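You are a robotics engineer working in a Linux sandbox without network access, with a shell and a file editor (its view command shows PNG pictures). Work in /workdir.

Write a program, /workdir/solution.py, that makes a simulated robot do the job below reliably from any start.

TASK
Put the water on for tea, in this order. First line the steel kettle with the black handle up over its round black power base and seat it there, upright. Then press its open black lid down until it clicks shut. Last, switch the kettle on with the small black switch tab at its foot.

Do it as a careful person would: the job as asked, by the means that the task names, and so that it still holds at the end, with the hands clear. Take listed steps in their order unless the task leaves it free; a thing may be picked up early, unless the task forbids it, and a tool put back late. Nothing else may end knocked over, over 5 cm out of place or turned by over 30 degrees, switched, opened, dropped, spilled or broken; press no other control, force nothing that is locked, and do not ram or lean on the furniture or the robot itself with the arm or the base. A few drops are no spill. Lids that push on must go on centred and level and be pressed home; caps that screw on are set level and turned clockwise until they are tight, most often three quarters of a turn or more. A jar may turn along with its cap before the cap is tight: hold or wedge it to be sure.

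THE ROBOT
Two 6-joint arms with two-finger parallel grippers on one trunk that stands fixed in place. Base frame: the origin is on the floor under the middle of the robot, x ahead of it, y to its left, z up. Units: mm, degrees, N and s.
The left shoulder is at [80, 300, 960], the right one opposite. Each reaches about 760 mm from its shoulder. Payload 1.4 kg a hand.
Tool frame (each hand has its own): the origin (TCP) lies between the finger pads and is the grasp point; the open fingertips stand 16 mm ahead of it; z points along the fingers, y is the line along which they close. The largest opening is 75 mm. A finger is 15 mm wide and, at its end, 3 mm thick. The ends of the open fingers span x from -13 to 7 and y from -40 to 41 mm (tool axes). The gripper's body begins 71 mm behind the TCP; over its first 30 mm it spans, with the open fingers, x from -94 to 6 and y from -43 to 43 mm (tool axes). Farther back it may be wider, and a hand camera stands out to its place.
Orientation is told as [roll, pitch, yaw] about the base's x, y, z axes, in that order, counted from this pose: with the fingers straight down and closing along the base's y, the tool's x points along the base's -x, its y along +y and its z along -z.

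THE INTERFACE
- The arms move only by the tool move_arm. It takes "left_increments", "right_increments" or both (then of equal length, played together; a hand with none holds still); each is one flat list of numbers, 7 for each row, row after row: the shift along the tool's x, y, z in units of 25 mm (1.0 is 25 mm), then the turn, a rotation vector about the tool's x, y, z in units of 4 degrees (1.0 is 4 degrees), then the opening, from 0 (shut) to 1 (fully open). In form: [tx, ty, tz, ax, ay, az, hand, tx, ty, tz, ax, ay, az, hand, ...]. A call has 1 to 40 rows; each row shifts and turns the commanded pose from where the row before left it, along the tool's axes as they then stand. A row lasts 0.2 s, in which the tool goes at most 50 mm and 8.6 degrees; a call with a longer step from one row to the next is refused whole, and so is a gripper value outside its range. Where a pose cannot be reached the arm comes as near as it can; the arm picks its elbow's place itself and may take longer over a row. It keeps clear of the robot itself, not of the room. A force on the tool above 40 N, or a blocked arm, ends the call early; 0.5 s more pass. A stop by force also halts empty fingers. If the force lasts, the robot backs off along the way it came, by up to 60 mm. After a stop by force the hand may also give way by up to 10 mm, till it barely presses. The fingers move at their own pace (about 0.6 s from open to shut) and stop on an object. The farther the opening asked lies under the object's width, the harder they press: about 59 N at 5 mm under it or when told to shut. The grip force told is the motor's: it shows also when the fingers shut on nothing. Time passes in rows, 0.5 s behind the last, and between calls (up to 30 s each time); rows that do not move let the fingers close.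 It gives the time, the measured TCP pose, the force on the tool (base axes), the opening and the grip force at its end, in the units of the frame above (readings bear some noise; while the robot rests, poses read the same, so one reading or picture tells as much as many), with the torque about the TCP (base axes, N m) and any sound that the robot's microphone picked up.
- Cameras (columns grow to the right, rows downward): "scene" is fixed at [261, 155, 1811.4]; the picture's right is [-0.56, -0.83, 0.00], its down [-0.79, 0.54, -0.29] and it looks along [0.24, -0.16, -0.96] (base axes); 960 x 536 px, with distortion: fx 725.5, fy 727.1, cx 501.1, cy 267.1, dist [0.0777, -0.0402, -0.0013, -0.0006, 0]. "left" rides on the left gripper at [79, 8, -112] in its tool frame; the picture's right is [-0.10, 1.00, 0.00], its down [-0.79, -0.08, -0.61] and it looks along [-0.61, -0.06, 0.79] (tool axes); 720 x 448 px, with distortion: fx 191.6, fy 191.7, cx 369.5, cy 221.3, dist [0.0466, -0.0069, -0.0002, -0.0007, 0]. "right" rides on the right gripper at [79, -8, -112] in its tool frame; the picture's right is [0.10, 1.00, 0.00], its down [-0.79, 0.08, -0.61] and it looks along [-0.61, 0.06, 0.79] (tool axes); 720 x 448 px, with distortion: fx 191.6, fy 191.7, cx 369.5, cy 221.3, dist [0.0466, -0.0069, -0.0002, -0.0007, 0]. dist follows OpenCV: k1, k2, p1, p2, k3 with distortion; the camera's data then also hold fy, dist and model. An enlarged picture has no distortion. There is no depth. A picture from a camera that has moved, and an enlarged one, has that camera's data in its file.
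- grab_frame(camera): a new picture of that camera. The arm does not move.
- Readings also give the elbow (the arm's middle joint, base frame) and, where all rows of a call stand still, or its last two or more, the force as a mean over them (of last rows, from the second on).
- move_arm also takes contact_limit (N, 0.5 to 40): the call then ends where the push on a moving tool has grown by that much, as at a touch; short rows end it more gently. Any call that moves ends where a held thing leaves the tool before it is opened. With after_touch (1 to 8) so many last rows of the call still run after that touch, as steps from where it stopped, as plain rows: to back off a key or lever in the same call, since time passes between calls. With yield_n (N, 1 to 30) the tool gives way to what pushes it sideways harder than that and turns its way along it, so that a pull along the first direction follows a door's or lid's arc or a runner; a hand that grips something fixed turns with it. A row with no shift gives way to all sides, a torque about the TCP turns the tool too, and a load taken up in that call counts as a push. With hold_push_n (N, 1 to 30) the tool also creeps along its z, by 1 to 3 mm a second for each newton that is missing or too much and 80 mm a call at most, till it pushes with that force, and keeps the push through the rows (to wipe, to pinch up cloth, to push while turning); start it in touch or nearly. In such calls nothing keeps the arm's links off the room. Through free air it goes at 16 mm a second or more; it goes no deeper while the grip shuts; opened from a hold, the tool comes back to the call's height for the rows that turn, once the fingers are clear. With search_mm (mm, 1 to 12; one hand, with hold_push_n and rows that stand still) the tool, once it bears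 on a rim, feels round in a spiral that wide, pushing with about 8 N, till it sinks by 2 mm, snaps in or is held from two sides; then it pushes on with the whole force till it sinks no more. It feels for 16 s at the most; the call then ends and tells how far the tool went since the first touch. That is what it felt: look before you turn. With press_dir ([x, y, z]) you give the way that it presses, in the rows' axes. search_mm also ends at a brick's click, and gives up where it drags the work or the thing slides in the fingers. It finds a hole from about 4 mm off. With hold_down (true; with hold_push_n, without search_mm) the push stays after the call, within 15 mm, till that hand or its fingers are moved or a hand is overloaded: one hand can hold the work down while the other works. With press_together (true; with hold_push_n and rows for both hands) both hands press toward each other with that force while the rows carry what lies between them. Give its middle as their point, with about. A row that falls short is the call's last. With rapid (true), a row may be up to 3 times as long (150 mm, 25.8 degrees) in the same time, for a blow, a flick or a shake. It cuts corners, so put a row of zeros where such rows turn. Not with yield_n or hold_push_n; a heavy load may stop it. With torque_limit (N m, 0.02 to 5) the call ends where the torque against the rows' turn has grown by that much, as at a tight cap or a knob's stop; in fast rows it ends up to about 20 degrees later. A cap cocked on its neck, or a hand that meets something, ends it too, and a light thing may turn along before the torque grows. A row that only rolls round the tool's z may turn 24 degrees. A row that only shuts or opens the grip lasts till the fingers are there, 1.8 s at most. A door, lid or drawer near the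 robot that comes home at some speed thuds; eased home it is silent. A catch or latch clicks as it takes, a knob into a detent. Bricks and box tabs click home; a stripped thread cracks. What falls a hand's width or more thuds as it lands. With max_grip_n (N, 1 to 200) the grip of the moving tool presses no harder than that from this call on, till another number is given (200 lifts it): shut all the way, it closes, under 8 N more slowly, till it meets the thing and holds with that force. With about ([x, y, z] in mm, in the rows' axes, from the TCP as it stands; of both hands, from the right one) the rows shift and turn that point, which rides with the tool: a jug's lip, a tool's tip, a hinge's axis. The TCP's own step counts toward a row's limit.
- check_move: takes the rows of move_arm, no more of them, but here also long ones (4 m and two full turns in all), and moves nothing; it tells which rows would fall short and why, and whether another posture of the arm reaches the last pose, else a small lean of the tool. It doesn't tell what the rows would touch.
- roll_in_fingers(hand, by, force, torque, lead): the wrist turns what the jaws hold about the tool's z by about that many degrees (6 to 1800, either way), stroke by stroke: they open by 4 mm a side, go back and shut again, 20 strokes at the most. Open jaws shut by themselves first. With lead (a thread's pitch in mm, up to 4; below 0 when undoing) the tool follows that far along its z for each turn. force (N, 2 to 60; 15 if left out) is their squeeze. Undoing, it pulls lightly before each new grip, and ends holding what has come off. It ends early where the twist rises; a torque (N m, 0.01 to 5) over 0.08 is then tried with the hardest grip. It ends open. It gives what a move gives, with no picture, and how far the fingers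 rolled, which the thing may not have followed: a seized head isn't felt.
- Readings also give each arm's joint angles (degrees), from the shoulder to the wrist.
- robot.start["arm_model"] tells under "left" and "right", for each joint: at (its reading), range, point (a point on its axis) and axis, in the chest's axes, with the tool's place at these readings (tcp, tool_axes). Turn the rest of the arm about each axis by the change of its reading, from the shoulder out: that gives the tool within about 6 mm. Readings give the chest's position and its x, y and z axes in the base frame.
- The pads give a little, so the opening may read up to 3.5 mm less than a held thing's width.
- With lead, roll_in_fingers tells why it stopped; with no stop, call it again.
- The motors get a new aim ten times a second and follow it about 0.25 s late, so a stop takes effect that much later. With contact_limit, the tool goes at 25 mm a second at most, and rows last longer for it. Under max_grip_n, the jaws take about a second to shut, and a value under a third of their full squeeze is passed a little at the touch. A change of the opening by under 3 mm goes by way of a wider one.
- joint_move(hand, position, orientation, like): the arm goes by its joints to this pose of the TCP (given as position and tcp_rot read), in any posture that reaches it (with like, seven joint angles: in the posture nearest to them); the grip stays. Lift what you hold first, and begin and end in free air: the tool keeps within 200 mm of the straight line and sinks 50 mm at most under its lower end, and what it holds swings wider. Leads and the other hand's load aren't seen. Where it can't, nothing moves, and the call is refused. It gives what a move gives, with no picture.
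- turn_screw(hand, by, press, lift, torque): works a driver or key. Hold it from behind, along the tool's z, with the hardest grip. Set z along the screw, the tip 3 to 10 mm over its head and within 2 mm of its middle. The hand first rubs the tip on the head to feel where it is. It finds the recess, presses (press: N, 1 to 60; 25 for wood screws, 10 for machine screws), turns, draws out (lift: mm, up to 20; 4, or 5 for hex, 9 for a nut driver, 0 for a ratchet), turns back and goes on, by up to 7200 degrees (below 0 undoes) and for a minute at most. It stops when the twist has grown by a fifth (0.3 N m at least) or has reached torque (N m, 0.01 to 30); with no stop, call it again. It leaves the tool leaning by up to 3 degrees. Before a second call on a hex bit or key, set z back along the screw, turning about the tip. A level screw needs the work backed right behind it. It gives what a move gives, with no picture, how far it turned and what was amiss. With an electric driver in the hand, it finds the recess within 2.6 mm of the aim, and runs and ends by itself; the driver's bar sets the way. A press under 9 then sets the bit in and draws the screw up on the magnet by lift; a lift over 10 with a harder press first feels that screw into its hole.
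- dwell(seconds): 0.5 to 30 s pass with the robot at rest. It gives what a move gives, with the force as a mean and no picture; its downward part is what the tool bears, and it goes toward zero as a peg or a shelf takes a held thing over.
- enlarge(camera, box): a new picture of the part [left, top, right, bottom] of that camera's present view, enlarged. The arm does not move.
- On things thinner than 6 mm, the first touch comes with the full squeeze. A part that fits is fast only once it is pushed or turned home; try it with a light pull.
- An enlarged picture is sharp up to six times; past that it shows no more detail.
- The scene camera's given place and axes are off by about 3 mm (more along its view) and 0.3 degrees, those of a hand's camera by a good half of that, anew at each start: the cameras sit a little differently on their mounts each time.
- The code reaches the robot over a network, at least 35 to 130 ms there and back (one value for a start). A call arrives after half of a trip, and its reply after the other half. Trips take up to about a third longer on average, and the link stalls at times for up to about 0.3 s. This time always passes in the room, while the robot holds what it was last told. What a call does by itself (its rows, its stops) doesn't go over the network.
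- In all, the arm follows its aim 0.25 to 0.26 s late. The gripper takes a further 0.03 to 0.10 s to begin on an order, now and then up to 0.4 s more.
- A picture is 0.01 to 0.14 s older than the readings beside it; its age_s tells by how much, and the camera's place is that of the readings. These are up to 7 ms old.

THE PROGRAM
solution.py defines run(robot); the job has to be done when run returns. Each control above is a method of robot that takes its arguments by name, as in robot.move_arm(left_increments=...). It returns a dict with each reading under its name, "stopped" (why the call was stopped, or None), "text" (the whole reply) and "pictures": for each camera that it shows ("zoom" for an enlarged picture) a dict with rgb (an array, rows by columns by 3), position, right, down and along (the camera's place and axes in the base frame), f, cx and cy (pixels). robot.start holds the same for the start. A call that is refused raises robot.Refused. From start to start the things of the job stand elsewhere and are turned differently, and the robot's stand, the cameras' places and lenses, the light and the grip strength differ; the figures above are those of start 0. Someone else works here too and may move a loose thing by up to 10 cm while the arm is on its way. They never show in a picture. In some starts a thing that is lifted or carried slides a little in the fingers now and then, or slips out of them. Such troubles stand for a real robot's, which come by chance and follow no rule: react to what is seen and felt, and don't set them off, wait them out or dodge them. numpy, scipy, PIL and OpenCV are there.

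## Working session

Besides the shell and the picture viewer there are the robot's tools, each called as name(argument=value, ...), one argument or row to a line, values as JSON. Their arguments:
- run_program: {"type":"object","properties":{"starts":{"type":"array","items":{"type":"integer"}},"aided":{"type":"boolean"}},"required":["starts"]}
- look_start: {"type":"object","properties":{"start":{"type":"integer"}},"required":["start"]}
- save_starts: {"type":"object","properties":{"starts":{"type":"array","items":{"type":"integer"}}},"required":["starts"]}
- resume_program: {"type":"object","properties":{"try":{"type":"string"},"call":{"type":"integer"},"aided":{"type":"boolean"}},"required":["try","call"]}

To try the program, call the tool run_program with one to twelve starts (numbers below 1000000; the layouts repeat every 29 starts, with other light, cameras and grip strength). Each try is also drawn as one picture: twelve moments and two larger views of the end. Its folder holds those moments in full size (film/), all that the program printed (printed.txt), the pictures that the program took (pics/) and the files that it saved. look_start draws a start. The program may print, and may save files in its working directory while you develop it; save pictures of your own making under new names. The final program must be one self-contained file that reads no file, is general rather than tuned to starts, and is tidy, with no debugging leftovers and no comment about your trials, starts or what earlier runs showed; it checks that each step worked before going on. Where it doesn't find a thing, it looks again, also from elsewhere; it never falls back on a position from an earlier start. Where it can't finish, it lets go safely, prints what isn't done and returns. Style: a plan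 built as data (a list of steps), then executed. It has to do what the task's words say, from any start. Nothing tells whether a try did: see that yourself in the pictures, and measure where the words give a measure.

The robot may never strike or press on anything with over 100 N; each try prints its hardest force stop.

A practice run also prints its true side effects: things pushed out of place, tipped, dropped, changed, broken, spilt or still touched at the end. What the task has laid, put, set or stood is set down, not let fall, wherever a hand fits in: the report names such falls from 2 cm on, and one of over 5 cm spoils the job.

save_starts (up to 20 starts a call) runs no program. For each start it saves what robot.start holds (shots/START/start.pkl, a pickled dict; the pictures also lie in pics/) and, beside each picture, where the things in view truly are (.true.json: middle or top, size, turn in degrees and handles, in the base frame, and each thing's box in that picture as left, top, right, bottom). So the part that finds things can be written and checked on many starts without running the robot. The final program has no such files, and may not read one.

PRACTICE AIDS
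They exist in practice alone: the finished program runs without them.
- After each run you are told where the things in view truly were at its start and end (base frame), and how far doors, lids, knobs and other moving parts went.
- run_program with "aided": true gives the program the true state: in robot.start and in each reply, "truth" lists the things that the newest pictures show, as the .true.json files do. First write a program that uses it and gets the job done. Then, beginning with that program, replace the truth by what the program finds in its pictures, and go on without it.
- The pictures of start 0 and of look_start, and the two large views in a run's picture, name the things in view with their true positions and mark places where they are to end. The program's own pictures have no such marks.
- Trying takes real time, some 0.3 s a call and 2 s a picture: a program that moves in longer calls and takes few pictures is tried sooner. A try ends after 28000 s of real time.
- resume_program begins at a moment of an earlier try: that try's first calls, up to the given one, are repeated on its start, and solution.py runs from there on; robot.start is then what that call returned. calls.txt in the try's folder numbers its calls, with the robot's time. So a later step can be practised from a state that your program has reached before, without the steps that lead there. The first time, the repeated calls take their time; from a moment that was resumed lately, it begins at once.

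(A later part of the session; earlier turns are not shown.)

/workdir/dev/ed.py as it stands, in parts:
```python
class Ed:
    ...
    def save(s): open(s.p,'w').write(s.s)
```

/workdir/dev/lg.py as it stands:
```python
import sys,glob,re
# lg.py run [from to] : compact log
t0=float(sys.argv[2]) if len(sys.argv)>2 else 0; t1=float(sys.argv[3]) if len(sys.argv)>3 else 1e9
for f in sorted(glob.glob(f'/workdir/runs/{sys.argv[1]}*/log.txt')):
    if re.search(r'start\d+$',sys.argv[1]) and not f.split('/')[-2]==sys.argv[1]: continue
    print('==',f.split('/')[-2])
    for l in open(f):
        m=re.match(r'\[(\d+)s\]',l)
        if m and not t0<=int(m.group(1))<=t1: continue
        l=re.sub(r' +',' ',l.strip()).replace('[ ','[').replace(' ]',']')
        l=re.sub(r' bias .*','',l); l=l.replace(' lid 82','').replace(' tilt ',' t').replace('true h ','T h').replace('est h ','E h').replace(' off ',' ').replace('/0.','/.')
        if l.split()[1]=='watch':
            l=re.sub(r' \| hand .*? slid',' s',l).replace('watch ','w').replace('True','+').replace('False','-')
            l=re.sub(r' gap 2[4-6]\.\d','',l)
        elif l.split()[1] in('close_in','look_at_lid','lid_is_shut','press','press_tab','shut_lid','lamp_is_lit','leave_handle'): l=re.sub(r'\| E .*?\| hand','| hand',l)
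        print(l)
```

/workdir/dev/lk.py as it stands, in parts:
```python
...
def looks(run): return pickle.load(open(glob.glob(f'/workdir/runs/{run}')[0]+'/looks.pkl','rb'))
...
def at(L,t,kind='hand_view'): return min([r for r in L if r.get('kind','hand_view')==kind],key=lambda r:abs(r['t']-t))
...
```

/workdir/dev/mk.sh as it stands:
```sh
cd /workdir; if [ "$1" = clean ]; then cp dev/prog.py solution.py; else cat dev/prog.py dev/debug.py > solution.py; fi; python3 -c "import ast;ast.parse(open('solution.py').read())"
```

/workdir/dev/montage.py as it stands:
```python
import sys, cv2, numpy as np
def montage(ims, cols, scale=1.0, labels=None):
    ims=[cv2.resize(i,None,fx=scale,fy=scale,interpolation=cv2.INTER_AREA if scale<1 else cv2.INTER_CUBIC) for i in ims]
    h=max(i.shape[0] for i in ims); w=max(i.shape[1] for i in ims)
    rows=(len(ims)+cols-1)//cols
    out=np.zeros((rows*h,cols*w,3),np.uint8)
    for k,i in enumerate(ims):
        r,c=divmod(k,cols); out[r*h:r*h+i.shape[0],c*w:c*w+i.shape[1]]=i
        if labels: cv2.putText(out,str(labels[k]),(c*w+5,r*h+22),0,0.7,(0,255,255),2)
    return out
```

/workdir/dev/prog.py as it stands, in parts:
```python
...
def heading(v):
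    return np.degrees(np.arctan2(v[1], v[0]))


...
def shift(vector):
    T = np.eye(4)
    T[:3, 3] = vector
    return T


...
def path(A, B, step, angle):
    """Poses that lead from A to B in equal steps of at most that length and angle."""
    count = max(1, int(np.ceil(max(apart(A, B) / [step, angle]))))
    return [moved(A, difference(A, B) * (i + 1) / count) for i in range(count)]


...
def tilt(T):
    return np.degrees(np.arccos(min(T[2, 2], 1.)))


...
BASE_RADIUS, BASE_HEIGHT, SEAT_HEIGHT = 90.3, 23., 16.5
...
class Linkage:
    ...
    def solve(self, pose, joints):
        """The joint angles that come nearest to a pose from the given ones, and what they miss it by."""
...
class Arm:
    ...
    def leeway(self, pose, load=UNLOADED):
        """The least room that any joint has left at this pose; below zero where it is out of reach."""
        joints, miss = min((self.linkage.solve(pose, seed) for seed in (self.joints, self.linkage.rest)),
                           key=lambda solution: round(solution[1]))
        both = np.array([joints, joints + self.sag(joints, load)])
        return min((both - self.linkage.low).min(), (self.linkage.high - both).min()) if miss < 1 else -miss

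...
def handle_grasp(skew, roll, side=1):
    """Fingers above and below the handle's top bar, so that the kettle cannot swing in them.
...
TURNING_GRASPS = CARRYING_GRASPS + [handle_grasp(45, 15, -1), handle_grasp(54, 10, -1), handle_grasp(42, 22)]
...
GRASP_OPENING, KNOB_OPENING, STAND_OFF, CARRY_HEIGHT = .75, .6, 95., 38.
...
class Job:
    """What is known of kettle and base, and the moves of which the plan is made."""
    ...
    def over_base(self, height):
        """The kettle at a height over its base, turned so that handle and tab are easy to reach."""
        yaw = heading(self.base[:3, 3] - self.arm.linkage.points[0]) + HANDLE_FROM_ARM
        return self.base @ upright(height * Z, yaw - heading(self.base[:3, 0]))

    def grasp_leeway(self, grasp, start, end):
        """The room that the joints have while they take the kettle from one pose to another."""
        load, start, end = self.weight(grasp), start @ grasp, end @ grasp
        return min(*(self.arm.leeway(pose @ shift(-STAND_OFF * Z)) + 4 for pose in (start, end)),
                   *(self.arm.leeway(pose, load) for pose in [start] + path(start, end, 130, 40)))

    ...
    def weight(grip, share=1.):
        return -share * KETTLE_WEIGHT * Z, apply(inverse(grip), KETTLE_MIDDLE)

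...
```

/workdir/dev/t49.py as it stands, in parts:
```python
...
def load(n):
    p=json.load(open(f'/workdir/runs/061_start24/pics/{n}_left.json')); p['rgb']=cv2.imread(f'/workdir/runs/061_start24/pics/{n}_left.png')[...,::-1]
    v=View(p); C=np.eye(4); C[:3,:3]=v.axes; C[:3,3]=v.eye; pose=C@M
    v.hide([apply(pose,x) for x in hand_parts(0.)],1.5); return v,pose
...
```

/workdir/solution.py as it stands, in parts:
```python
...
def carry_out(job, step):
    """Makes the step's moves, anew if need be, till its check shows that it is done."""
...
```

```bash
cd /workdir; for s in 21 24 25 26; do python3 dev/lg.py 065_start$s | grep -v "\] w[+-]\|close_in\|survey" | cut -c1-200 | sed -n '4,24p'; done
```

```text
[39s] will loosen at 8 1.0
[42s] lift_kettle | T h15 t1.0 [-219.4 -62.1] | E h20 t0.6/.0 [-214.2 -61.2] | hand [93. -3.2 197.8] slid [-1.4 1.2 -0.2] gap 25.4 F 49.7
[57s] reply ['stopped in row 1 (left hand): the arm was blocked; the commanded pose is now the measured one']
[57s] LOOSENED 30.1 | T h22 t1.1 [-33.1 -18.] | E h39 t0.7/.1 [-30.1 -7.8] | hand [94. -4.4 162.3] slid [-1.9 2.5 -0.3] gap 30.1 F 1.4
[58s] carry_kettle TROUBLE the kettle has slid in the fingers K30/.37 K82/.79 K60/.58 K75/.91 | T h34 t14.3 [-28. -18.3] | E h34 t14.9/.1 [-29.4 -18.5] | hand [89.6 0.2 179.4] slid [1.7 16.4 12.1] gap
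[58s] wK94/.88 K80/.95 | T h34 t14.5 [-28.2 -18.6] | E h26 t15.6/.1 [-27.2 -18.5] s [-0.2 20.2 13.2] gap 31.8 F 10.3
[58s] wK93/.88 K82/.94 | T h34 t14.7 [-28.6 -18.9] | E h26 t15.5/.1 [-26.8 -18.3] s [-0.2 20.3 13.2] gap 31.8 F 10.3
[66s] reply ['stopped in row 1 (left hand): the arm was blocked; the commanded pose is now the measured one']
[66s] put_down TROUBLE stopped in row 1 (left hand): the arm was blocked; the commanded pose is now the measured one | T h18 t1.8 [3.7 -9.7] | E h26 t15.5/.1 [-26.8 -18.3] | hand [100.9 3.3 140.5] sli
[66s] wTROUBLE the hand does not see the kettle where it was K44/.47 K41/.41 K47/.52 | T h18 t1.8 [3.7 -9.7] | E h26 t15.5/.1 [-26.8 -18.3] s [-0.2 20.3 13.2] F 50.0
[66s] wTROUBLE the hand does not see the kettle where it was K33/.65 K39/.76 K31/.36 K39/.39 K48/.51 | T h18 t1.5 [3.3 -8.4] | E h26 t15.5/.1 [-26.8 -18.3] s [-0.2 20.3 13.2] F 50.0
[82s] wTROUBLE the hand does not see the kettle where it was K30/.59 K40/.75 K46/.49 K48/.47 K43/.44 | T h20 t3.6 [-13.7 -6.4] | E h37 t18.3/.1 [-40.7 -18.] s [-0.2 20.3 13.2] F 49.7
[90s] wK29/.57 K39/.81 K45/.47 K40/.39 K62/.62 K23/.40 K36/.60 | T h26 t6.4 [-27.9 -5.6] | E h33 t12.1/.1 [-2.6 -20.] s [-8.9 13. 2.3] F 50.1
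[99s] wK92/.91 K44/.77 | T h43 t7.1 [-30.3 -5.4] | E h59 t2.9/.1 [-7.3 -11.1] s [-11.4 4.8 0.9] F 49.8
[101s] wK95/.90 K81/.93 | T h46 t7.0 [-59.4 -12.4] | E h47 t7.3/.1 [-60.6 -12.4] s [-11.4 4.5 0.9] F 49.1
[103s] wK97/.92 K89/.94 | T h44 t7.5 [-94.7 -27.5] | E h43 t7.6/.1 [-94.4 -27.7] s [-11.4 4.7 0.9] F 49.5
[104s] wK96/.90 K99/.93 | T h44 t7.6 [-125.7 -40.8] | E h44 t7.7/.1 [-126.1 -40.6] s [-11.4 4.7 0.9] F 50.0
[106s] wK97/.92 K104/.94 | T h45 t7.7 [-158.6 -52.6] | E h45 t8.0/.1 [-158.8 -53.1] s [-11.4 4.8 0.9] F 49.4
[108s] wK97/.92 K107/.93 | T h48 t7.6 [-185.8 -66.] | E h48 t7.8/.1 [-186.2 -66.7] s [-11.4 4.8 1.] F 50.0
[124s] leave_handle K82/1.00 K80/.94 | T h0 t0.2 [-185.4 -70.2] | hand [162.4 -64.2 200.8]
[124s] put_down | T h0 t0.2 [-185.4 -70.2] | E h-3 t0.3/.1 [-186. -70.] | hand [162.4 -64.2 200.8]
[38s] will loosen at 8 1.0
[42s] lift_kettle | T h7 t1.6 [-152.5 -169.6] | E h18 t0.5/.0 [-146.7 -170.7] | hand [91.6 -4.4 195.7] slid [-1.2 1.1 -2.9] gap 25.8 F 52.9
[58s] reply ['stopped in row 1 (left hand): the arm was blocked; the commanded pose is now the measured one']
[58s] LOOSENED 30.4 | T h22 t3.8 [-30.5 -39.5] | E h38 t0.3/.4 [-23.3 -27.2] | hand [90.1 -4.8 165.8] slid [-1.5 2.1 -3.] gap 30.4 F 1.5
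[59s] reply ['heard: click']
[59s] wTROUBLE the hand does not see the kettle where it was K11/.15 K12/.14 K12/.15 | T h27 t6.3 [-38.1 -37.2] lid -0 | E h189 t20.6/.4 [66.3 -6.4] s [-1.5 2.1 -3.] gap 28.2 F 0.0
[59s] carry_kettle TROUBLE the hand does not see the kettle where it was | T h27 t6.3 [-38.1 -37.2] lid -0 | E h189 t20.6/.4 [66.3 -6.4] | hand [91.3 -4.1 178.4] slid [-1.5 2.1 -3.] gap 28.2 F 0.0
[59s] wTROUBLE the hand does not see the kettle where it was K8/.11 K14/.16 K14/.16 | T h23 t0.2 [-38.9 -37.5] lid -0 | E h189 t20.6/.4 [66.3 -6.4] s [-1.5 2.1 -3.] gap 28.2 F 0.0
[59s] wTROUBLE the hand does not see the kettle where it was K7/.09 K42/.53 K8/.10 K13/.14 K13/.16 | T h23 t0.2 [-38.9 -37.5] lid -0 | E h189 t20.6/.4 [66.3 -6.4] s [-1.5 2.1 -3.] gap 28.2 F 0.0
[82s] reply ['stopped in row 1 (left hand): the held thing left the tool; the commanded pose is now the measured one']
[82s] put_down TROUBLE stopped in row 1 (left hand): the held thing left the tool; the commanded pose is now the measured one K8/.11 K41/.52 | T h23 t0.2 [-38.9 -37.5] lid -0 | E h189 t20.6/.4 [66.3 -
[89s] let_go | T h23 t0.2 [-38.9 -37.5] lid -0 | E h189 t20.6/.4 [66.3 -6.4] | hand [156.4 -72.7 193.5]
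[89s] is_seated False | T h23 t0.2 [-38.9 -37.5] lid -0 | E h22 t0.8/.0 [-36.8 -41.1] | hand [95.6 -83. 323.7]
[114s] approach | T h23 t0.2 [-38.9 -37.5] lid -0 | E h22 t0.4/.0 [-36.9 -41.1] | hand [165.8 -68.7 200.3] grasp [0] q [20. 21. 128. -48. 102. 82.]
[125s] take_handle K60/.87 K67/.93 | T h23 t1.0 [-45.5 -39.] lid -0 | E h20 t0.7/.0 [-43.1 -42.3] | hand [90.3 -4.1 178.4] slid [-1.2 0.7 -5.3] gap 25.8 F 53.0
[129s] lift_kettle | T h25 t2.6 [-51.2 -37.6] lid -0 | E h33 t0.7/.0 [-43.7 -40.7] | hand [89.9 -3.4 192.] slid [-1.2 0.7 -5.3] gap 25.8 F 53.2
[129s] carry_kettle TROUBLE the lid has fallen shut K61/.87 K78/.93 | T h27 t2.6 [-51.5 -37.5] lid -0 | E h27 t2.1/.0 [-50.6 -40.8] | hand [90. -4.2 178.3] slid [-1.3 1.3 -5.6] gap 25.8 F 53.2
[129s] wK59/.87 K82/.93 | T h27 t2.6 [-51.2 -37.6] lid -0 | E h27 t2.1/.0 [-50.5 -40.7] s [-1.3 1.4 -5.6] F 53.2
[129s] wK60/.88 K88/.97 | T h28 t2.5 [-51. -37.8] lid -0 | E h29 t1.9/.0 [-50.8 -40.6] s [-1.4 1.4 -5.6] F 53.2
[133s] wK62/.87 K88/.97 | T h35 t2.3 [-49.2 -38.5] lid -0 | E h37 t1.7/.0 [-49.1 -41.3] s [-1.2 1.4 -5.5] F 53.0
[134s] wK61/.85 K92/.97 | T h33 t2.2 [-73.3 -68.3] lid -0 | E h37 t1.6/.0 [-73.2 -70.9] s [-1.2 1.6 -5.5] F 52.9
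[38s] will loosen at 9 5.7
[41s] lift_kettle | T h6 t1.7 [-123.2 -198.4] | E h13 t1.8/.0 [-118.9 -198.5] | hand [95.1 -2.3 189.9] slid [-1.3 1.2 -0.8] gap 25.7 F 55.6
[56s] reply ['stopped in row 1 (left hand): the arm was blocked; the commanded pose is now the measured one']
[56s] LOOSENED 28.3 | T h20 t3.2 [-10.2 -16.5] | E h49 t1.4/.5 [1.1 -3.2] | hand [102.8 -4.7 147.6] slid [-1.8 2.5 -1.] gap 28.3 F 1.9
[56s] reply ['stopped (left hand): the held thing left the tool; the commanded pose is now the measured one']
[56s] carry_kettle TROUBLE stopped (left hand): the held thing left the tool; the commanded pose is now the measured one | T h20 t3.3 [-10. -17.] | E h45 t1.3/.5 [-0.3 -5.] | hand [104. -4.1 144.4] sl
[56s] wK91/.91 K64/.62 K90/.95 | T h20 t3.3 [-10. -17.] | E h23 t2.6/.5 [-13.1 -15.9] s [-8.2 0.7 -0.7] F 0.0
[56s] wK91/.91 K93/.93 | T h20 t3.3 [-10. -17.] | E h21 t2.8/.5 [-12.4 -16.4] s [-8.1 0.7 -0.7] F 0.0
[62s] grip back 24.8
[63s] wK88/.86 K93/.93 | T h34 t3.4 [-13.6 -15.8] | E h34 t2.8/.5 [-15.1 -15.8] s [-7.9 0.4 -0.3] F 54.0
[64s] wK90/.89 K109/.98 | T h38 t2.5 [-31.8 -51.4] | E h32 t1.9/.5 [-24.9 -52.4] s [-7.8 0.5 -0.1] F 53.0
[66s] wK90/.90 K107/.98 | T h50 t2.5 [-31.7 -51.6] | E h44 t2.0/.5 [-25.4 -52.4] s [-7.9 0.4 -0.1] F 53.1
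[67s] wK93/.92 K103/.97 | T h48 t2.6 [-53. -84.] | E h40 t1.7/.5 [-44.3 -85.2] s [-7.9 0.3 -0.1] F 53.2
[69s] wK93/.91 K105/.94 | T h46 t2.5 [-75.1 -109.2] | E h43 t0.7/.5 [-72.3 -110.3] s [-7.9 0.3 -0.1] F 53.3
[70s] wK93/.91 K98/.92 | T h45 t2.1 [-90.5 -138.8] | E h48 t1.5/.5 [-95.3 -138.9] s [-7.8 0.3 -0.] F 53.3
[72s] wK93/.90 K98/.93 | T h35 t1.0 [-100.7 -166.4] | E h38 t0.9/.5 [-106.8 -166.4] s [-7.9 0.4 -0.1] F 53.2
[81s] set_down | T h-0 t0.1 [-99. -167.7] | E h-0 t0.3/.5 [-108.2 -168.2] | hand [93.5 -1.8 178.2]
[84s] leave_handle K92/.95 | T h-0 t0.1 [-99. -167.7] | hand [164.1 -65.8 197.2]
[84s] put_down | T h-0 t0.1 [-99. -167.7] | E h-0 t0.3/.5 [-108.2 -168.2] | hand [164.1 -65.8 197.2]
[86s] let_go | T h-0 t0.1 [-99. -167.7] | E h-0 t0.3/.5 [-108.2 -168.2] | hand [163.6 -65.8 196.8]
[86s] is_seated False | T h-0 t0.1 [-99. -167.7] | E h-1 t0.7/.0 [-98.7 -169.4] | hand [173.4 -71.5 202.9]
[53s] will loosen at 4 3.0
[64s] lift_kettle | T h17 t1.1 [-110.7 -221.5] | E h27 t2.6/.0 [-107.4 -225.] | hand [89.8 -4.8 201.2] slid [-1.5 1. -0.8] gap 25.1 F 52.0
[80s] reply ['stopped in row 1 (left hand): the arm was blocked; the commanded pose is now the measured one']
[80s] LOOSENED 31.4 | T h25 t20.0 [-129. -159.5] | E h36 t0.0/.0 [-76.3 -195.2] | hand [96. -1.1 177.1] slid [-1.7 1.6 -0.7] gap 31.4 F 2.8
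[81s] wTROUBLE the hand does not see the kettle where it was K34/.39 K39/.57 K42/.62 | T h30 t24.5 [-136.8 -148.5] lid 81 | E h61 t6.5/.0 [-46. -173.6] s [-1.7 1.6 -0.7] gap 31.7 F 4.6
[81s] carry_kettle TROUBLE the hand does not see the kettle where it was | T h30 t24.5 [-136.8 -148.5] lid 81 | E h61 t6.5/.0 [-46. -173.6] | hand [94.1 -1.7 179.4] slid [-1.7 1.6 -0.7] gap 31.7 F 4.6
[81s] wK36/.40 K44/.60 K50/.64 K18/.29 K108/.98 | T h31 t25.0 [-137.6 -148.6] lid 81 | E h11 t25.0/.0 [-138.4 -146.1] s [-5.4 6.7 -7.] gap 31.7 F 4.6
[81s] wK45/.62 K47/.64 K47/.65 K110/.96 | T h31 t25.5 [-138. -149.] lid 81 | E h14 t25.5/.0 [-139. -146.8] s [-6.1 9.2 -7.2] gap 31.7 F 4.6
[98s] reply ['stopped in row 1 (left hand): the arm was blocked; the commanded pose is now the measured one']
[98s] put_down TROUBLE stopped in row 1 (left hand): the arm was blocked; the commanded pose is now the measured one | T h30 t25.1 [-139.3 -151.] lid 81 | E h14 t25.5/.0 [-139. -146.8] | hand [110.3 7
[98s] wTROUBLE the hand does not see the kettle where it was K46/.61 K46/.61 K46/.61 | T h30 t25.1 [-139.3 -151.] lid 81 | E h14 t25.5/.0 [-139. -146.8] s [-6.1 9.2 -7.2] gap 29.7 F 49.4
[98s] wTROUBLE the hand does not see the kettle where it was K111/.93 K44/.58 K44/.58 K48/.62 | T h30 t25.1 [-139.3 -151.] lid 81 | E h26 t25.0/.0 [-139.3 -149.6] s [-7.4 8.4 -7.9] gap 29.7 F 49.4
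[110s] wTROUBLE the hand does not see the kettle where it was K117/.96 K43/.58 K43/.58 K49/.61 | T h33 t25.2 [-136.9 -149.6] lid 81 | E h36 t24.3/.0 [-134.4 -146.9] s [-7.6 8.4 -7.8] gap 29.8 F 48.9
[116s] wTROUBLE the hand does not see the kettle where it was K110/.94 K47/.61 K47/.61 K50/.62 | T h55 t23.8 [-129.9 -149.] lid 81 | E h53 t23.9/.0 [-130.5 -147.1] s [-8.1 9. -8.] gap 29.7 F 49.0
[146s] leave_handle K107/.95 K109/.94 K17/.26 K47/.63 K46/.65 | T h-0 t0.1 [-143.9 -143.5] | hand [182.4 -67.6 160.7]
[146s] put_down | T h-0 t0.1 [-143.9 -143.5] | E h-10 t0.3/.0 [-140.8 -143.3] | hand [182.4 -67.6 160.7]
[148s] let_go | T h-0 t0.1 [-143.9 -143.5] | E h-10 t0.3/.0 [-140.8 -143.3] | hand [182.9 -67.2 159.7]
[148s] is_seated False | T h-0 t0.1 [-143.9 -143.5] | E h6 t0.9/.0 [-144.5 -144.2] | hand [203.6 -42.2 102.7]
[167s] approach | T h-0 t0.1 [-143.9 -143.5] | E h5 t0.9/.0 [-144.4 -144.1] | hand [163.3 -65.2 193.2] grasp [0] q [7. 32. 107. -22. 26. 55.]
[181s] take_handle K92/.90 K102/.88 K101/.86 | T h0 t0.0 [-144.3 -143.6] | E h0 t0.0/.0 [-145.1 -144.1] | hand [95. -2.6 178.7] slid [-1.2 1.2 -0.6] gap 25.0 F 51.9
[188s] lift_kettle | T h11 t0.5 [-141.6 -141.2] | E h20 t1.5/.0 [-137.5 -142.9] | hand [91.4 -4. 196.6] slid [-1.2 1.2 -0.6] gap 25.0 F 52.5
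```

```bash
cd /workdir; cat > dev/t61.py <<'E'
import sys,types; sys.path.insert(0,'/workdir/dev')
from lk import *
st=pickle.load(open('/workdir/shots/119/start.pkl','rb'))
for run,t in (('065_start20',131),('065_start18',136)):
    r=at(looks(run),t,'scene_view'); j=Job(types.SimpleNamespace(start=st)); vars(j).update(r['state']); K=j.kettle
    print(run,K[:3,3],heading(K[:3,0]),tilt(K),K[:3,2]*57.3)
    seat=j.over_base(SEAT_HEIGHT)
    G=TURNING_GRASPS+[handle_grasp(70,10),handle_grasp(80,10),handle_grasp(70,10,-1),handle_grasp(35,20)]
    for g in G:
        print(' standoff %.0f at %.0f loaded %.0f'%(j.arm.leeway(K@g@shift(-STAND_OFF*Z)),j.arm.leeway(K@g),j.arm.leeway(K@g,j.weight(g))), 'to seat %.0f'%j.grasp_leeway(g,K,seat), j.arm.linkage.solve(K@g@shift(-STAND_OFF*Z),j.arm.linkage.rest)[0].round())
print(j.arm.linkage.low,j.arm.linkage.high)
E
python3 dev/t61.py
```

```text
065_start20 [562.1 134.4 772.5] -140.30458550334995 13.096840880933263 [-11.5  -6.1  55.8]
 standoff -83 at -11 loaded -11 to seat -79 [ 54.  29. 165. -88. 140.  72.]
 standoff -159 at -36 loaded -36 to seat -155 [ 44.  31. 175. -88. 120.  74.]
 standoff -293 at -291 loaded -291 to seat -291 [ 53.  79.   2.  88. 146.  94.]
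 standoff -247 at -306 loaded -306 to seat -306 [ 52.  65.  34.  88. 150.  68.]
 standoff 4 at 9 loaded -6 to seat -6 [ 57.  20. 160. -84. 148.  72.]
 standoff -63 at 3 loaded -15 to seat -59 [ 23.  22. 170. -88.  84.  75.]
 standoff 2 at 11 loaded -7 to seat -7 [ 13.  17. 165. -86.  64.  74.]
 standoff -311 at -311 loaded -311 to seat -311 [ 44.  65.  27.  80. 130.  94.]
 standoff -45 at 0 loaded -14 to seat -41 [ 61.  31. 155. -88. 158.  67.]
065_start18 [510.5 -17.8 772.7] -89.74174575876248 0.43242146894827177 [ 0.4  0.1 57.3]
 standoff -197 at -202 loaded -202 to seat -202 [ 64.  82.   6.  88. 178. 118.]
 standoff -210 at -190 loaded -190 to seat -206 [ 66.  78.  14.  88. 177. 118.]
 standoff -367 at -339 loaded -339 to seat -363 [ 42.  68.  22.  80. 114.  94.]
 standoff -377 at -349 loaded -349 to seat -373 [ 39.  68.  22.  80. 108.  94.]
 standoff -184 at -169 loaded -169 to seat -180 [ 64.  73.  22.  83. 175. 118.]
 standoff -143 at -18 loaded -18 to seat -139 [ 67.  50.  66.  46. 170. 118.]
 standoff -19 at 9 loaded 9 to seat -15 [ 65.  37.  96.  -7. 162. 118.]
 standoff -368 at -336 loaded -336 to seat -364 [34. 68. 22. 80. 96. 99.]
 standoff -191 at -186 loaded -186 to seat -187 [ 63.  75.  22.  77. 178. 118.]
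[-148.  -88.    2.  -88.    2. -118.] [173. 118. 175.  88. 178. 118.]
```

```bash
cd /workdir; python3 - <<'E'
import sys; sys.path.insert(0,'dev'); from ed import Ed
e=Ed()
e.rep("""        self.near = self.kettle


# ---------------------------------------------------------------------------- the plan
""","""        self.near = self.kettle

    def give_up(self):
        for move in (self.let_go, self.clear_away):
            with suppress(Trouble, self.robot.Refused):
                move()


# ---------------------------------------------------------------------------- the plan
""")
e.rep("""        if not carry_out(job, step):
            print(""","""        if not carry_out(job, step):
            job.give_up()
            print(""")
e.save()
E
sh dev/mk.sh clean; cp solution.py dev/final_v2.py; python3 -m pyflakes solution.py 2>&1 | head
```

```text
python3.13: No module named pyflakes
```

run_program(
  starts=[49,50,51,52,53,54,55,56,57,154,155,156],
)

```text
start 49: the program ran to its end; ended at 116 s after 115 calls; force stops 0; side effects: none; picture: runs/066_start49/film.png
truly, at the start (base frame, mm): kettle middle [516.0, -42.0, 858.0], turned 157.0 degrees; kettle base top [660.0, 190.0, 777.0], turned -45.0 degrees; kettle lid middle [496.0, -34.0, 1016.0], turned to 81.8 degrees (shut 0.0, open 82.0); kettle switch middle [532.0, 56.0, 782.0], turned to 0.0 degrees (shut 0.0, open 14.0); kettle base middle [660.0, 190.0, 771.0], turned 45.0 degrees; gym card middle [676.0, -209.0, 761.0], turned -130.0 degrees; library card middle [729.0, -262.0, 761.0], turned -135.0 degrees; old drive middle [799.0, -318.0, 765.0], turned -50.0 degrees; card shredder power button middle [822.0, -182.0, 930.0], slid to -0.0 (shut 0.0,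 open 2.0)
truly, at the end (base frame, mm): kettle middle [636.0, 170.0, 874.0], turned -145.0 degrees; kettle base top [660.0, 190.0, 777.0], turned -45.0 degrees; kettle lid middle [659.0, 185.0, 975.0], turned to -0.0 degrees (shut 0.0, open 82.0); kettle switch middle [562.0, 234.0, 789.0], turned to 14.0 degrees (shut 0.0, open 14.0); kettle base middle [660.0, 190.0, 771.0], turned 45.0 degrees; gym card middle [676.0, -209.0, 761.0], turned -130.0 degrees; library card middle [729.0, -262.0, 761.0], turned -135.0 degrees
truly, parts that move: kettle lid turns from 0 (shut) to 82 (open) degrees: 81.8 at the start, -0 to 82 on the way, -0 at the end; kettle switch turns from 0 (shut) to 14 (open) degrees: 0 at the start, 0 to 14 on the way, 14 at the end; card shredder power button slides from 0 (shut) to 2 (open) mm: -0 at the start, -0 to -0 on the way, -0 at the end
The kettle is on its base, shut and switched on.

start 50: the program ran to its end; ended at 115 s after 118 calls; force stops 0; side effects: none; picture: runs/066_start50/film.png
truly, at the start (base frame, mm): kettle middle [517.0, 44.0, 858.0], turned -134.0 degrees; kettle base top [754.0, 129.0, 777.0], turned 43.0 degrees; kettle lid middle [502.0, 28.0, 1016.0], turned to 81.8 degrees (shut 0.0, open 82.0); kettle switch middle [431.0, 95.0, 782.0], turned to 0.0 degrees (shut 0.0, open 14.0); gym card middle [652.0, -115.0, 761.0], turned -130.0 degrees; library card middle [705.0, -168.0, 761.0], turned -135.0 degrees; kettle base middle [754.0, 129.0, 771.0], turned 133.0 degrees
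truly, at the end (base frame, mm): kettle middle [727.0, 112.0, 874.0], turned -148.0 degrees; kettle lid middle [751.0, 126.0, 975.0], turned to -0.0 degrees (shut 0.0, open 82.0); kettle switch middle [656.0, 180.0, 789.0], turned to 14.0 degrees (shut 0.0, open 14.0); kettle base middle [754.0, 129.0, 771.0], turned 133.0 degrees; card shredder middle [870.0, -49.0, 860.0], turned -45.0 degrees
truly, parts that move: kettle lid turns from 0 (shut) to 82 (open) degrees: 81.8 at the start, -0 to 81.9 on the way, -0 at the end; kettle switch turns from 0 (shut) to 14 (open) degrees: 0 at the start, 0 to 14 on the way, 14 at the end; card shredder power button slides from 0 (shut) to 2 (open) mm: -0 at the start, -0 to -0 on the way, -0 at the end
The kettle is on its base, shut and switched on.

start 51: the program ran to its end; ended at 113 s after 114 calls; force stops 0; side effects: none; picture: runs/066_start51/film.png
truly, at the start (base frame, mm): kettle middle [576.0, -65.0, 858.0], turned -132.0 degrees; kettle base top [735.0, 151.0, 777.0], turned 135.0 degrees; kettle lid middle [562.0, -81.0, 1016.0], turned to 81.8 degrees (shut 0.0, open 82.0); kettle switch middle [489.0, -18.0, 782.0], turned to 0.0 degrees (shut 0.0, open 14.0); gym card middle [669.0, -202.0, 761.0], turned -130.0 degrees; library card middle [722.0, -255.0, 761.0], turned -135.0 degrees; kettle base middle [735.0, 151.0, 771.0], turned -136.0 degrees; old drive middle [799.0, -318.0, 765.0], turned -50.0 degrees; card shredder power button middle [822.0, -182.0, 930.0], slid to -0.0 (shut 0.0, open 2.0)
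truly, at the end (base frame, mm): kettle middle [708.0, 135.0, 874.0], turned -146.0 degrees; kettle lid middle [732.0, 150.0, 975.0], turned to -0.0 degrees (shut 0.0, open 82.0); kettle switch middle [636.0, 202.0, 789.0], turned to 14.0 degrees (shut 0.0, open 14.0); kettle base middle [735.0, 151.0, 771.0], turned -135.0 degrees; gym card middle [669.0, -202.0, 761.0], turned -130.0 degrees; library card middle [722.0, -255.0, 761.0], turned -135.0 degrees; card shredder middle [834.0, -85.0, 860.0], turned -45.0 degrees
truly, parts that move: kettle lid turns from 0 (shut) to 82 (open) degrees: 81.8 at the start, -0 to 81.9 on the way, -0 at the end; kettle switch turns from 0 (shut) to 14 (open) degrees: 0 at the start, 0 to 14 on the way, 14 at the end; card shredder power button slides from 0 (shut) to 2 (open) mm: -0 at the start, -0 to -0 on the way, -0 at the end; drive dock erase button slides from 0 (shut) to 2 (open) mm: -0 at the start, -0 to -0 on the way, -0 at the end
The kettle is on its base, shut and switched on.

start 52: the program ran to its end; ended at 102 s after 104 calls; force stops 0; side effects: none; picture: runs/066_start52/film.png
truly, at the start (base frame, mm): kettle middle [506.0, -25.0, 858.0], turned -153.0 degrees; kettle base top [705.0, 146.0, 777.0], turned -143.0 degrees; kettle lid middle [487.0, -36.0, 1016.0], turned to 81.8 degrees (shut 0.0, open 82.0); kettle switch middle [442.0, 50.0, 782.0], turned to 0.0 degrees (shut 0.0, open 14.0); gym card middle [607.0, -141.0, 761.0], turned -130.0 degrees; library card middle [660.0, -194.0, 761.0], turned -135.0 degrees; kettle base middle [705.0, 146.0, 771.0], turned -53.0 degrees; old drive middle [799.0, -318.0, 765.0], turned -50.0 degrees; card shredder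 power button middle [822.0, -182.0, 930.0], slid to -0.0 (shut 0.0, open 2.0)
truly, at the end (base frame, mm): kettle middle [679.0, 129.0, 874.0], turned -148.0 degrees; kettle lid middle [703.0, 143.0, 975.0], turned to -0.0 degrees (shut 0.0, open 82.0); kettle switch middle [608.0, 197.0, 789.0], turned to 14.0 degrees (shut 0.0, open 14.0); kettle base middle [705.0, 146.0, 771.0], turned -53.0 degrees; library card middle [660.0, -194.0, 761.0], turned -135.0 degrees; gym card middle [607.0, -141.0, 761.0], turned -130.0 degrees
truly, parts that move: kettle lid turns from 0 (shut) to 82 (open) degrees: 81.8 at the start, -0 to 81.9 on the way, -0 at the end; kettle switch turns from 0 (shut) to 14 (open) degrees: 0 at the start, 0 to 14 on the way, 14 at the end; card shredder power button slides from 0 (shut) to 2 (open) mm: -0 at the start, -0 to -0 on the way, -0 at the end
The kettle is on its base, shut and switched on.

start 53: the program ran to its end; ended at 115 s after 113 calls; force stops 0; side effects: none; picture: runs/066_start53/film.png
truly, at the start (base frame, mm): kettle middle [595.0, 11.0, 858.0], turned -164.0 degrees; kettle base top [769.0, 191.0, 777.0], turned 42.0 degrees; kettle lid middle [574.0, 5.0, 1016.0], turned to 81.8 degrees (shut 0.0, open 82.0); kettle switch middle [545.0, 97.0, 782.0], turned to 0.0 degrees (shut 0.0, open 14.0); gym card middle [683.0, -146.0, 761.0], turned -130.0 degrees; library card middle [736.0, -199.0, 761.0], turned -135.0 degrees; kettle base middle [769.0, 191.0, 771.0], turned 132.0 degrees
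truly, at the end (base frame, mm): kettle middle [745.0, 172.0, 874.0], turned -143.0 degrees; kettle lid middle [768.0, 188.0, 975.0], turned to -0.0 degrees (shut 0.0, open 82.0); kettle switch middle [669.0, 235.0, 789.0], turned to 14.0 degrees (shut 0.0, open 14.0); kettle base middle [769.0, 191.0, 771.0], turned 132.0 degrees
truly, parts that move: kettle lid turns from 0 (shut) to 82 (open) degrees: 81.8 at the start, -0 to 81.9 on the way, -0 at the end; kettle switch turns from 0 (shut) to 14 (open) degrees: 0 at the start, 0 to 14 on the way, 14 at the end; card shredder power button slides from 0 (shut) to 2 (open) mm: -0 at the start, -0 to -0 on the way, -0 at the end
The kettle is on its base, shut and switched on.

start 54: the program ran to its end; ended at 111 s after 114 calls; force stops 0; side effects: none; picture: runs/066_start54/film.png
truly, at the start (base frame, mm): kettle middle [490.0, -82.0, 858.0], turned -135.0 degrees; kettle base top [631.0, 143.0, 777.0], turned -109.0 degrees; kettle lid middle [475.0, -98.0, 1016.0], turned to 81.8 degrees (shut 0.0, open 82.0); kettle switch middle [405.0, -31.0, 782.0], turned to 0.0 degrees (shut 0.0, open 14.0); gym card middle [608.0, -212.0, 761.0], turned -130.0 degrees; library card middle [661.0, -265.0, 761.0], turned -135.0 degrees; kettle base middle [631.0, 143.0, 771.0], turned -20.0 degrees; old drive middle [728.0, -318.0, 765.0], turned -50.0 degrees; card shredder power button middle [752.0, -182.0, 930.0], slid to -0.0 (shut 0.0, open 2.0); card shredder middle [764.0, -85.0, 860.0], turned -45.0 degrees; backup drive middle [799.0, -389.0, 765.0], turned -45.0 degrees; drive dock erase button middle [822.0, -260.0, 785.0], slid to -0.0 (shut 0.0, open 2.0)
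truly, at the end (base frame, mm): kettle middle [603.0, 127.0, 874.0], turned -149.0 degrees; kettle lid middle [628.0, 141.0, 975.0], turned to -0.0 degrees (shut 0.0, open 82.0); kettle switch middle [535.0, 197.0, 789.0], turned to 14.0 degrees (shut 0.0, open 14.0); kettle base middle [631.0, 143.0, 771.0], turned -19.0 degrees; gym card middle [608.0, -212.0, 761.0], turned -130.0 degrees; library card middle [661.0, -265.0, 761.0], turned -135.0 degrees; old drive middle [728.0, -318.0, 765.0], turned -50.0 degrees; card shredder middle [764.0, -85.0, 860.0], turned -45.0 degrees
truly, parts that move: kettle lid turns from 0 (shut) to 82 (open) degrees: 81.8 at the start, -0 to 81.8 on the way, -0 at the end; kettle switch turns from 0 (shut) to 14 (open) degrees: 0 at the start, 0 to 14 on the way, 14 at the end; card shredder power button slides from 0 (shut) to 2 (open) mm: -0 at the start, -0 to -0 on the way, -0 at the end; drive dock erase button slides from 0 (shut) to 2 (open) mm: -0 at the start, -0 to -0 on the way, -0 at the end
The kettle is on its base, shut and switched on.

start 55: the program ran to its end; ended at 136 s after 120 calls; force stops 0; side effects: none; picture: runs/066_start55/film.png
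truly, at the start (base frame, mm): kettle middle [596.0, -109.0, 858.0], turned 133.0 degrees; kettle base top [735.0, 88.0, 777.0], turned -67.0 degrees; kettle lid middle [581.0, -93.0, 1016.0], turned to 81.8 degrees (shut 0.0, open 82.0); kettle switch middle [651.0, -26.0, 782.0], turned to 0.0 degrees (shut 0.0, open 14.0); gym card middle [709.0, -242.0, 761.0], turned -130.0 degrees; library card middle [762.0, -295.0, 761.0], turned -135.0 degrees; kettle base middle [735.0, 88.0, 771.0], turned 23.0 degrees
truly, at the end (base frame, mm): kettle middle [708.0, 73.0, 874.0], turned -152.0 degrees; kettle base top [735.0, 88.0, 777.0], turned -67.0 degrees; kettle lid middle [733.0, 85.0, 975.0], turned to -0.0 degrees (shut 0.0, open 82.0); kettle switch middle [642.0, 146.0, 789.0], turned to 14.0 degrees (shut 0.0, open 14.0); kettle base middle [735.0, 88.0, 771.0], turned 23.0 degrees; gym card middle [709.0, -242.0, 761.0], turned -130.0 degrees
truly, parts that move: kettle lid turns from 0 (shut) to 82 (open) degrees: 81.8 at the start, -0 to 82 on the way, -0 at the end; kettle switch turns from 0 (shut) to 14 (open) degrees: 0 at the start, 0 to 14 on the way, 14 at the end; card shredder power button slides from 0 (shut) to 2 (open) mm: -0 at the start, -0 to -0 on the way, -0 at the end
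The kettle is on its base, shut and switched on.

start 56: the program ran to its end; ended at 105 s after 112 calls; force stops 0; side effects: none; picture: runs/066_start56/film.png
truly, at the start (base frame, mm): kettle middle [525.0, -98.0, 858.0], turned -142.0 degrees; kettle base top [657.0, 151.0, 777.0], turned -160.0 degrees; kettle lid middle [508.0, -112.0, 1016.0], turned to 81.8 degrees (shut 0.0, open 82.0); kettle switch middle [446.0, -37.0, 782.0], turned to 0.0 degrees (shut 0.0, open 14.0); gym card middle [643.0, -170.0, 761.0], turned -130.0 degrees; kettle base middle [657.0, 151.0, 771.0], turned -70.0 degrees; library card middle [696.0, -223.0, 761.0], turned -135.0 degrees; old drive middle [764.0, -354.0, 765.0], turned -50.0 degrees; card shredder power button middle [787.0, -217.0, 930.0], slid to -0.0 (shut 0.0, open 2.0); card shredder middle [799.0, -120.0, 860.0], turned -45.0 degrees
truly, at the end (base frame, mm): kettle middle [629.0, 131.0, 874.0], turned -149.0 degrees; kettle lid middle [653.0, 145.0, 975.0], turned to -0.0 degrees (shut 0.0, open 82.0); kettle switch middle [560.0, 201.0, 789.0], turned to 14.0 degrees (shut 0.0, open 14.0); kettle base middle [657.0, 151.0, 771.0], turned -70.0 degrees; gym card middle [643.0, -170.0, 761.0], turned -130.0 degrees; library card middle [696.0, -223.0, 761.0], turned -135.0 degrees; old drive middle [764.0, -354.0, 765.0], turned -50.0 degrees
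truly, parts that move: kettle lid turns from 0 (shut) to 82 (open) degrees: 81.8 at the start, -0 to 81.9 on the way, -0 at the end; kettle switch turns from 0 (shut) to 14 (open) degrees: 0 at the start, 0 to 14 on the way, 14 at the end; card shredder power button slides from 0 (shut) to 2 (open) mm: -0 at the start, -0 to -0 on the way, -0 at the end; drive dock erase button slides from 0 (shut) to 2 (open) mm: -0 at the start, -0 to -0 on the way, -0 at the end
The kettle is on its base, shut and switched on.

start 57: the program ran to its end; ended at 112 s after 117 calls; force stops 0; side effects: none; picture: runs/066_start57/film.png
truly, at the start (base frame, mm): kettle middle [471.0, 5.0, 858.0], turned 167.0 degrees; kettle base top [665.0, 195.0, 777.0], turned -151.0 degrees; kettle lid middle [449.0, 9.0, 1016.0], turned to 81.8 degrees (shut 0.0, open 82.0); kettle switch middle [469.0, 105.0, 782.0], turned to 0.0 degrees (shut 0.0, open 14.0); gym card middle [587.0, -120.0, 761.0], turned -130.0 degrees; library card middle [640.0, -173.0, 761.0], turned -135.0 degrees; kettle base middle [665.0, 195.0, 771.0], turned -61.0 degrees; old drive middle [764.0, -283.0, 765.0], turned -50.0 degrees; card shredder power button middle [787.0, -146.0, 930.0], slid to -0.0 (shut 0.0, open 2.0)
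truly, at the end (base frame, mm): kettle middle [640.0, 176.0, 874.0], turned -145.0 degrees; kettle lid middle [663.0, 192.0, 975.0], turned to -0.0 degrees (shut 0.0, open 82.0); kettle switch middle [566.0, 241.0, 789.0], turned to 14.0 degrees (shut 0.0, open 14.0); kettle base middle [665.0, 195.0, 771.0], turned -61.0 degrees; library card middle [640.0, -173.0, 761.0], turned -135.0 degrees; gym card middle [587.0, -120.0, 761.0], turned -130.0 degrees
truly, parts that move: kettle lid turns from 0 (shut) to 82 (open) degrees: 81.8 at the start, -0 to 82 on the way, -0 at the end; kettle switch turns from 0 (shut) to 14 (open) degrees: 0 at the start, 0 to 14 on the way, 14 at the end; card shredder power button slides from 0 (shut) to 2 (open) mm: -0 at the start, -0 to -0 on the way, -0 at the end
The kettle is on its base, shut and switched on.

start 154: the program ran to its end; ended at 111 s after 117 calls; force stops 0; side effects: none; picture: runs/066_start154/film.png
truly, at the start (base frame, mm): kettle middle [538.0, 5.0, 858.0], turned -131.0 degrees; kettle base top [680.0, 243.0, 777.0], turned 129.0 degrees; kettle lid middle [524.0, -12.0, 1016.0], turned to 81.8 degrees (shut 0.0, open 82.0); kettle switch middle [449.0, 50.0, 782.0], turned to 0.0 degrees (shut 0.0, open 14.0); kettle base middle [680.0, 243.0, 771.0], turned -141.0 degrees; gym card middle [675.0, -138.0, 761.0], turned -130.0 degrees; library card middle [728.0, -191.0, 761.0], turned -135.0 degrees; old drive middle [799.0, -247.0, 765.0], turned -50.0 degrees
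truly, at the end (base frame, mm): kettle middle [655.0, 222.0, 874.0], turned -140.0 degrees; kettle lid middle [677.0, 240.0, 975.0], turned to -0.0 degrees (shut 0.0, open 82.0); kettle switch middle [576.0, 279.0, 789.0], turned to 14.0 degrees (shut 0.0, open 14.0); kettle base middle [680.0, 243.0, 771.0], turned -141.0 degrees
truly, parts that move: kettle lid turns from 0 (shut) to 82 (open) degrees: 81.8 at the start, -0 to 81.9 on the way, -0 at the end; kettle switch turns from 0 (shut) to 14 (open) degrees: 0 at the start, 0 to 14 on the way, 14 at the end; card shredder power button slides from 0 (shut) to 2 (open) mm: -0 at the start, -0 to -0 on the way, -0 at the end; drive dock erase button slides from 0 (shut) to 2 (open) mm: -0 at the start, -0 to -0 on the way, -0 at the end
The kettle is on its base, shut and switched on.

start 155: the program ran to its end; ended at 119 s after 117 calls; force stops 0; side effects: none; picture: runs/066_start155/film.png
truly, at the start (base frame, mm): kettle middle [541.0, -17.0, 858.0], turned 178.0 degrees; kettle base top [747.0, 161.0, 777.0], turned 68.0 degrees; kettle lid middle [519.0, -16.0, 1016.0], turned to 81.8 degrees (shut 0.0, open 82.0); kettle switch middle [520.0, 81.0, 782.0], turned to 0.0 degrees (shut 0.0, open 14.0); gym card middle [682.0, -132.0, 761.0], turned -130.0 degrees; library card middle [735.0, -185.0, 761.0], turned -135.0 degrees; kettle base middle [747.0, 161.0, 771.0], turned 158.0 degrees; old drive middle [799.0, -318.0, 765.0], turned -50.0 degrees; card shredder power button middle [822.0, -182.0, 930.0], slid to -0.0 (shut 0.0, open 2.0)
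truly, at the end (base frame, mm): kettle middle [721.0, 143.0, 874.0], turned -146.0 degrees; kettle lid middle [744.0, 158.0, 975.0], turned to -0.0 degrees (shut 0.0, open 82.0); kettle switch middle [648.0, 209.0, 789.0], turned to 14.0 degrees (shut 0.0, open 14.0); kettle base middle [747.0, 161.0, 771.0], turned 158.0 degrees; card shredder middle [834.0, -85.0, 860.0], turned -45.0 degrees
truly, parts that move: kettle lid turns from 0 (shut) to 82 (open) degrees: 81.8 at the start, -0 to 81.9 on the way, -0 at the end; kettle switch turns from 0 (shut) to 14 (open) degrees: 0 at the start, 0 to 14 on the way, 14 at the end; card shredder power button slides from 0 (shut) to 2 (open) mm: -0 at the start, -0 to -0 on the way, -0 at the end
The kettle is on its base, shut and switched on.

start 156: the program ran to its end; ended at 201 s after 209 calls; force stops 0; side effects: none; picture: runs/066_start156/film.png
truly, at the start (base frame, mm): kettle middle [493.0, -84.0, 858.0], turned -135.0 degrees; kettle base top [629.0, 137.0, 777.0], turned -86.0 degrees; kettle lid middle [478.0, -100.0, 1016.0], turned to 81.8 degrees (shut 0.0, open 82.0); kettle switch middle [407.0, -33.0, 782.0], turned to 0.0 degrees (shut 0.0, open 14.0); gym card middle [610.0, -214.0, 761.0], turned -130.0 degrees; library card middle [663.0, -267.0, 761.0], turned -135.0 degrees; kettle base middle [629.0, 137.0, 771.0], turned 4.0 degrees; old drive middle [728.0, -318.0, 765.0], turned -50.0 degrees; card shredder power button middle [752.0, -182.0, 930.0], slid to -0.0 (shut 0.0, open 2.0); card shredder middle [764.0, -85.0, 860.0], turned -45.0 degrees; backup drive middle [799.0, -389.0, 765.0], turned -45.0 degrees
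truly, at the end (base frame, mm): kettle middle [603.0, 122.0, 874.0], turned -150.0 degrees; kettle lid middle [627.0, 135.0, 975.0], turned to -0.0 degrees (shut 0.0, open 82.0); kettle switch middle [534.0, 192.0, 789.0], turned to 14.0 degrees (shut 0.0, open 14.0); kettle base middle [629.0, 137.0, 771.0], turned 4.0 degrees; gym card middle [610.0, -214.0, 761.0], turned -130.0 degrees; library card middle [663.0, -267.0, 761.0], turned -135.0 degrees; old drive middle [728.0, -318.0, 765.0], turned -50.0 degrees; card shredder middle [764.0, -85.0, 860.0], turned -45.0 degrees
truly, parts that move: kettle lid turns from 0 (shut) to 82 (open) degrees: 81.8 at the start, -0 to 82 on the way, -0 at the end; kettle switch turns from 0 (shut) to 14 (open) degrees: 0 at the start, 0 to 14 on the way, 14 at the end; card shredder power button slides from 0 (shut) to 2 (open) mm: -0 at the start, -0 to -0 on the way, -0 at the end; drive dock erase button slides from 0 (shut) to 2 (open) mm: -0 at the start, -0 to -0 on the way, -0 at the end
While trying to seat the kettle on its base: the kettle has slid in the fingers.
The kettle is on its base, shut and switched on.
```

```bash
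cd /workdir; cat dev/t48.py; sed -i "s#runs/0[0-9][^']*'#runs/'+sys.argv[1]+'_start*'#" dev/t48.py; grep -n glob dev/t48.py
```

```text
import glob,cv2,sys,numpy as np
sys.path.insert(0,'/workdir/dev')
from montage import montage
ims=[];lab=[]
for d in sorted(glob.glob('/workdir/runs/06[01]_start*')):
    z=sorted(glob.glob(d+'/pics/*zoom*.png'))[-1]
    im=cv2.imread(z); s=310/max(im.shape[:2]); im=cv2.resize(im,None,fx=s,fy=s,interpolation=cv2.INTER_AREA)
    im=(255*(im/255)**.75).astype(np.uint8)
    c=np.zeros((310,310,3),np.uint8); c[:im.shape[0],:im.shape[1]]=im[:310,:310]; ims.append(c); lab.append(d.split('start')[1])
cv2.imwrite('/workdir/view/seated.png',montage(ims,6,1.,lab))
1:import glob,cv2,sys,numpy as np
5:for d in sorted(glob.glob('/workdir/runs/'+sys.argv[1]+'_start*')):
6:    z=sorted(glob.glob(d+'/pics/*zoom*.png'))[-1]
```

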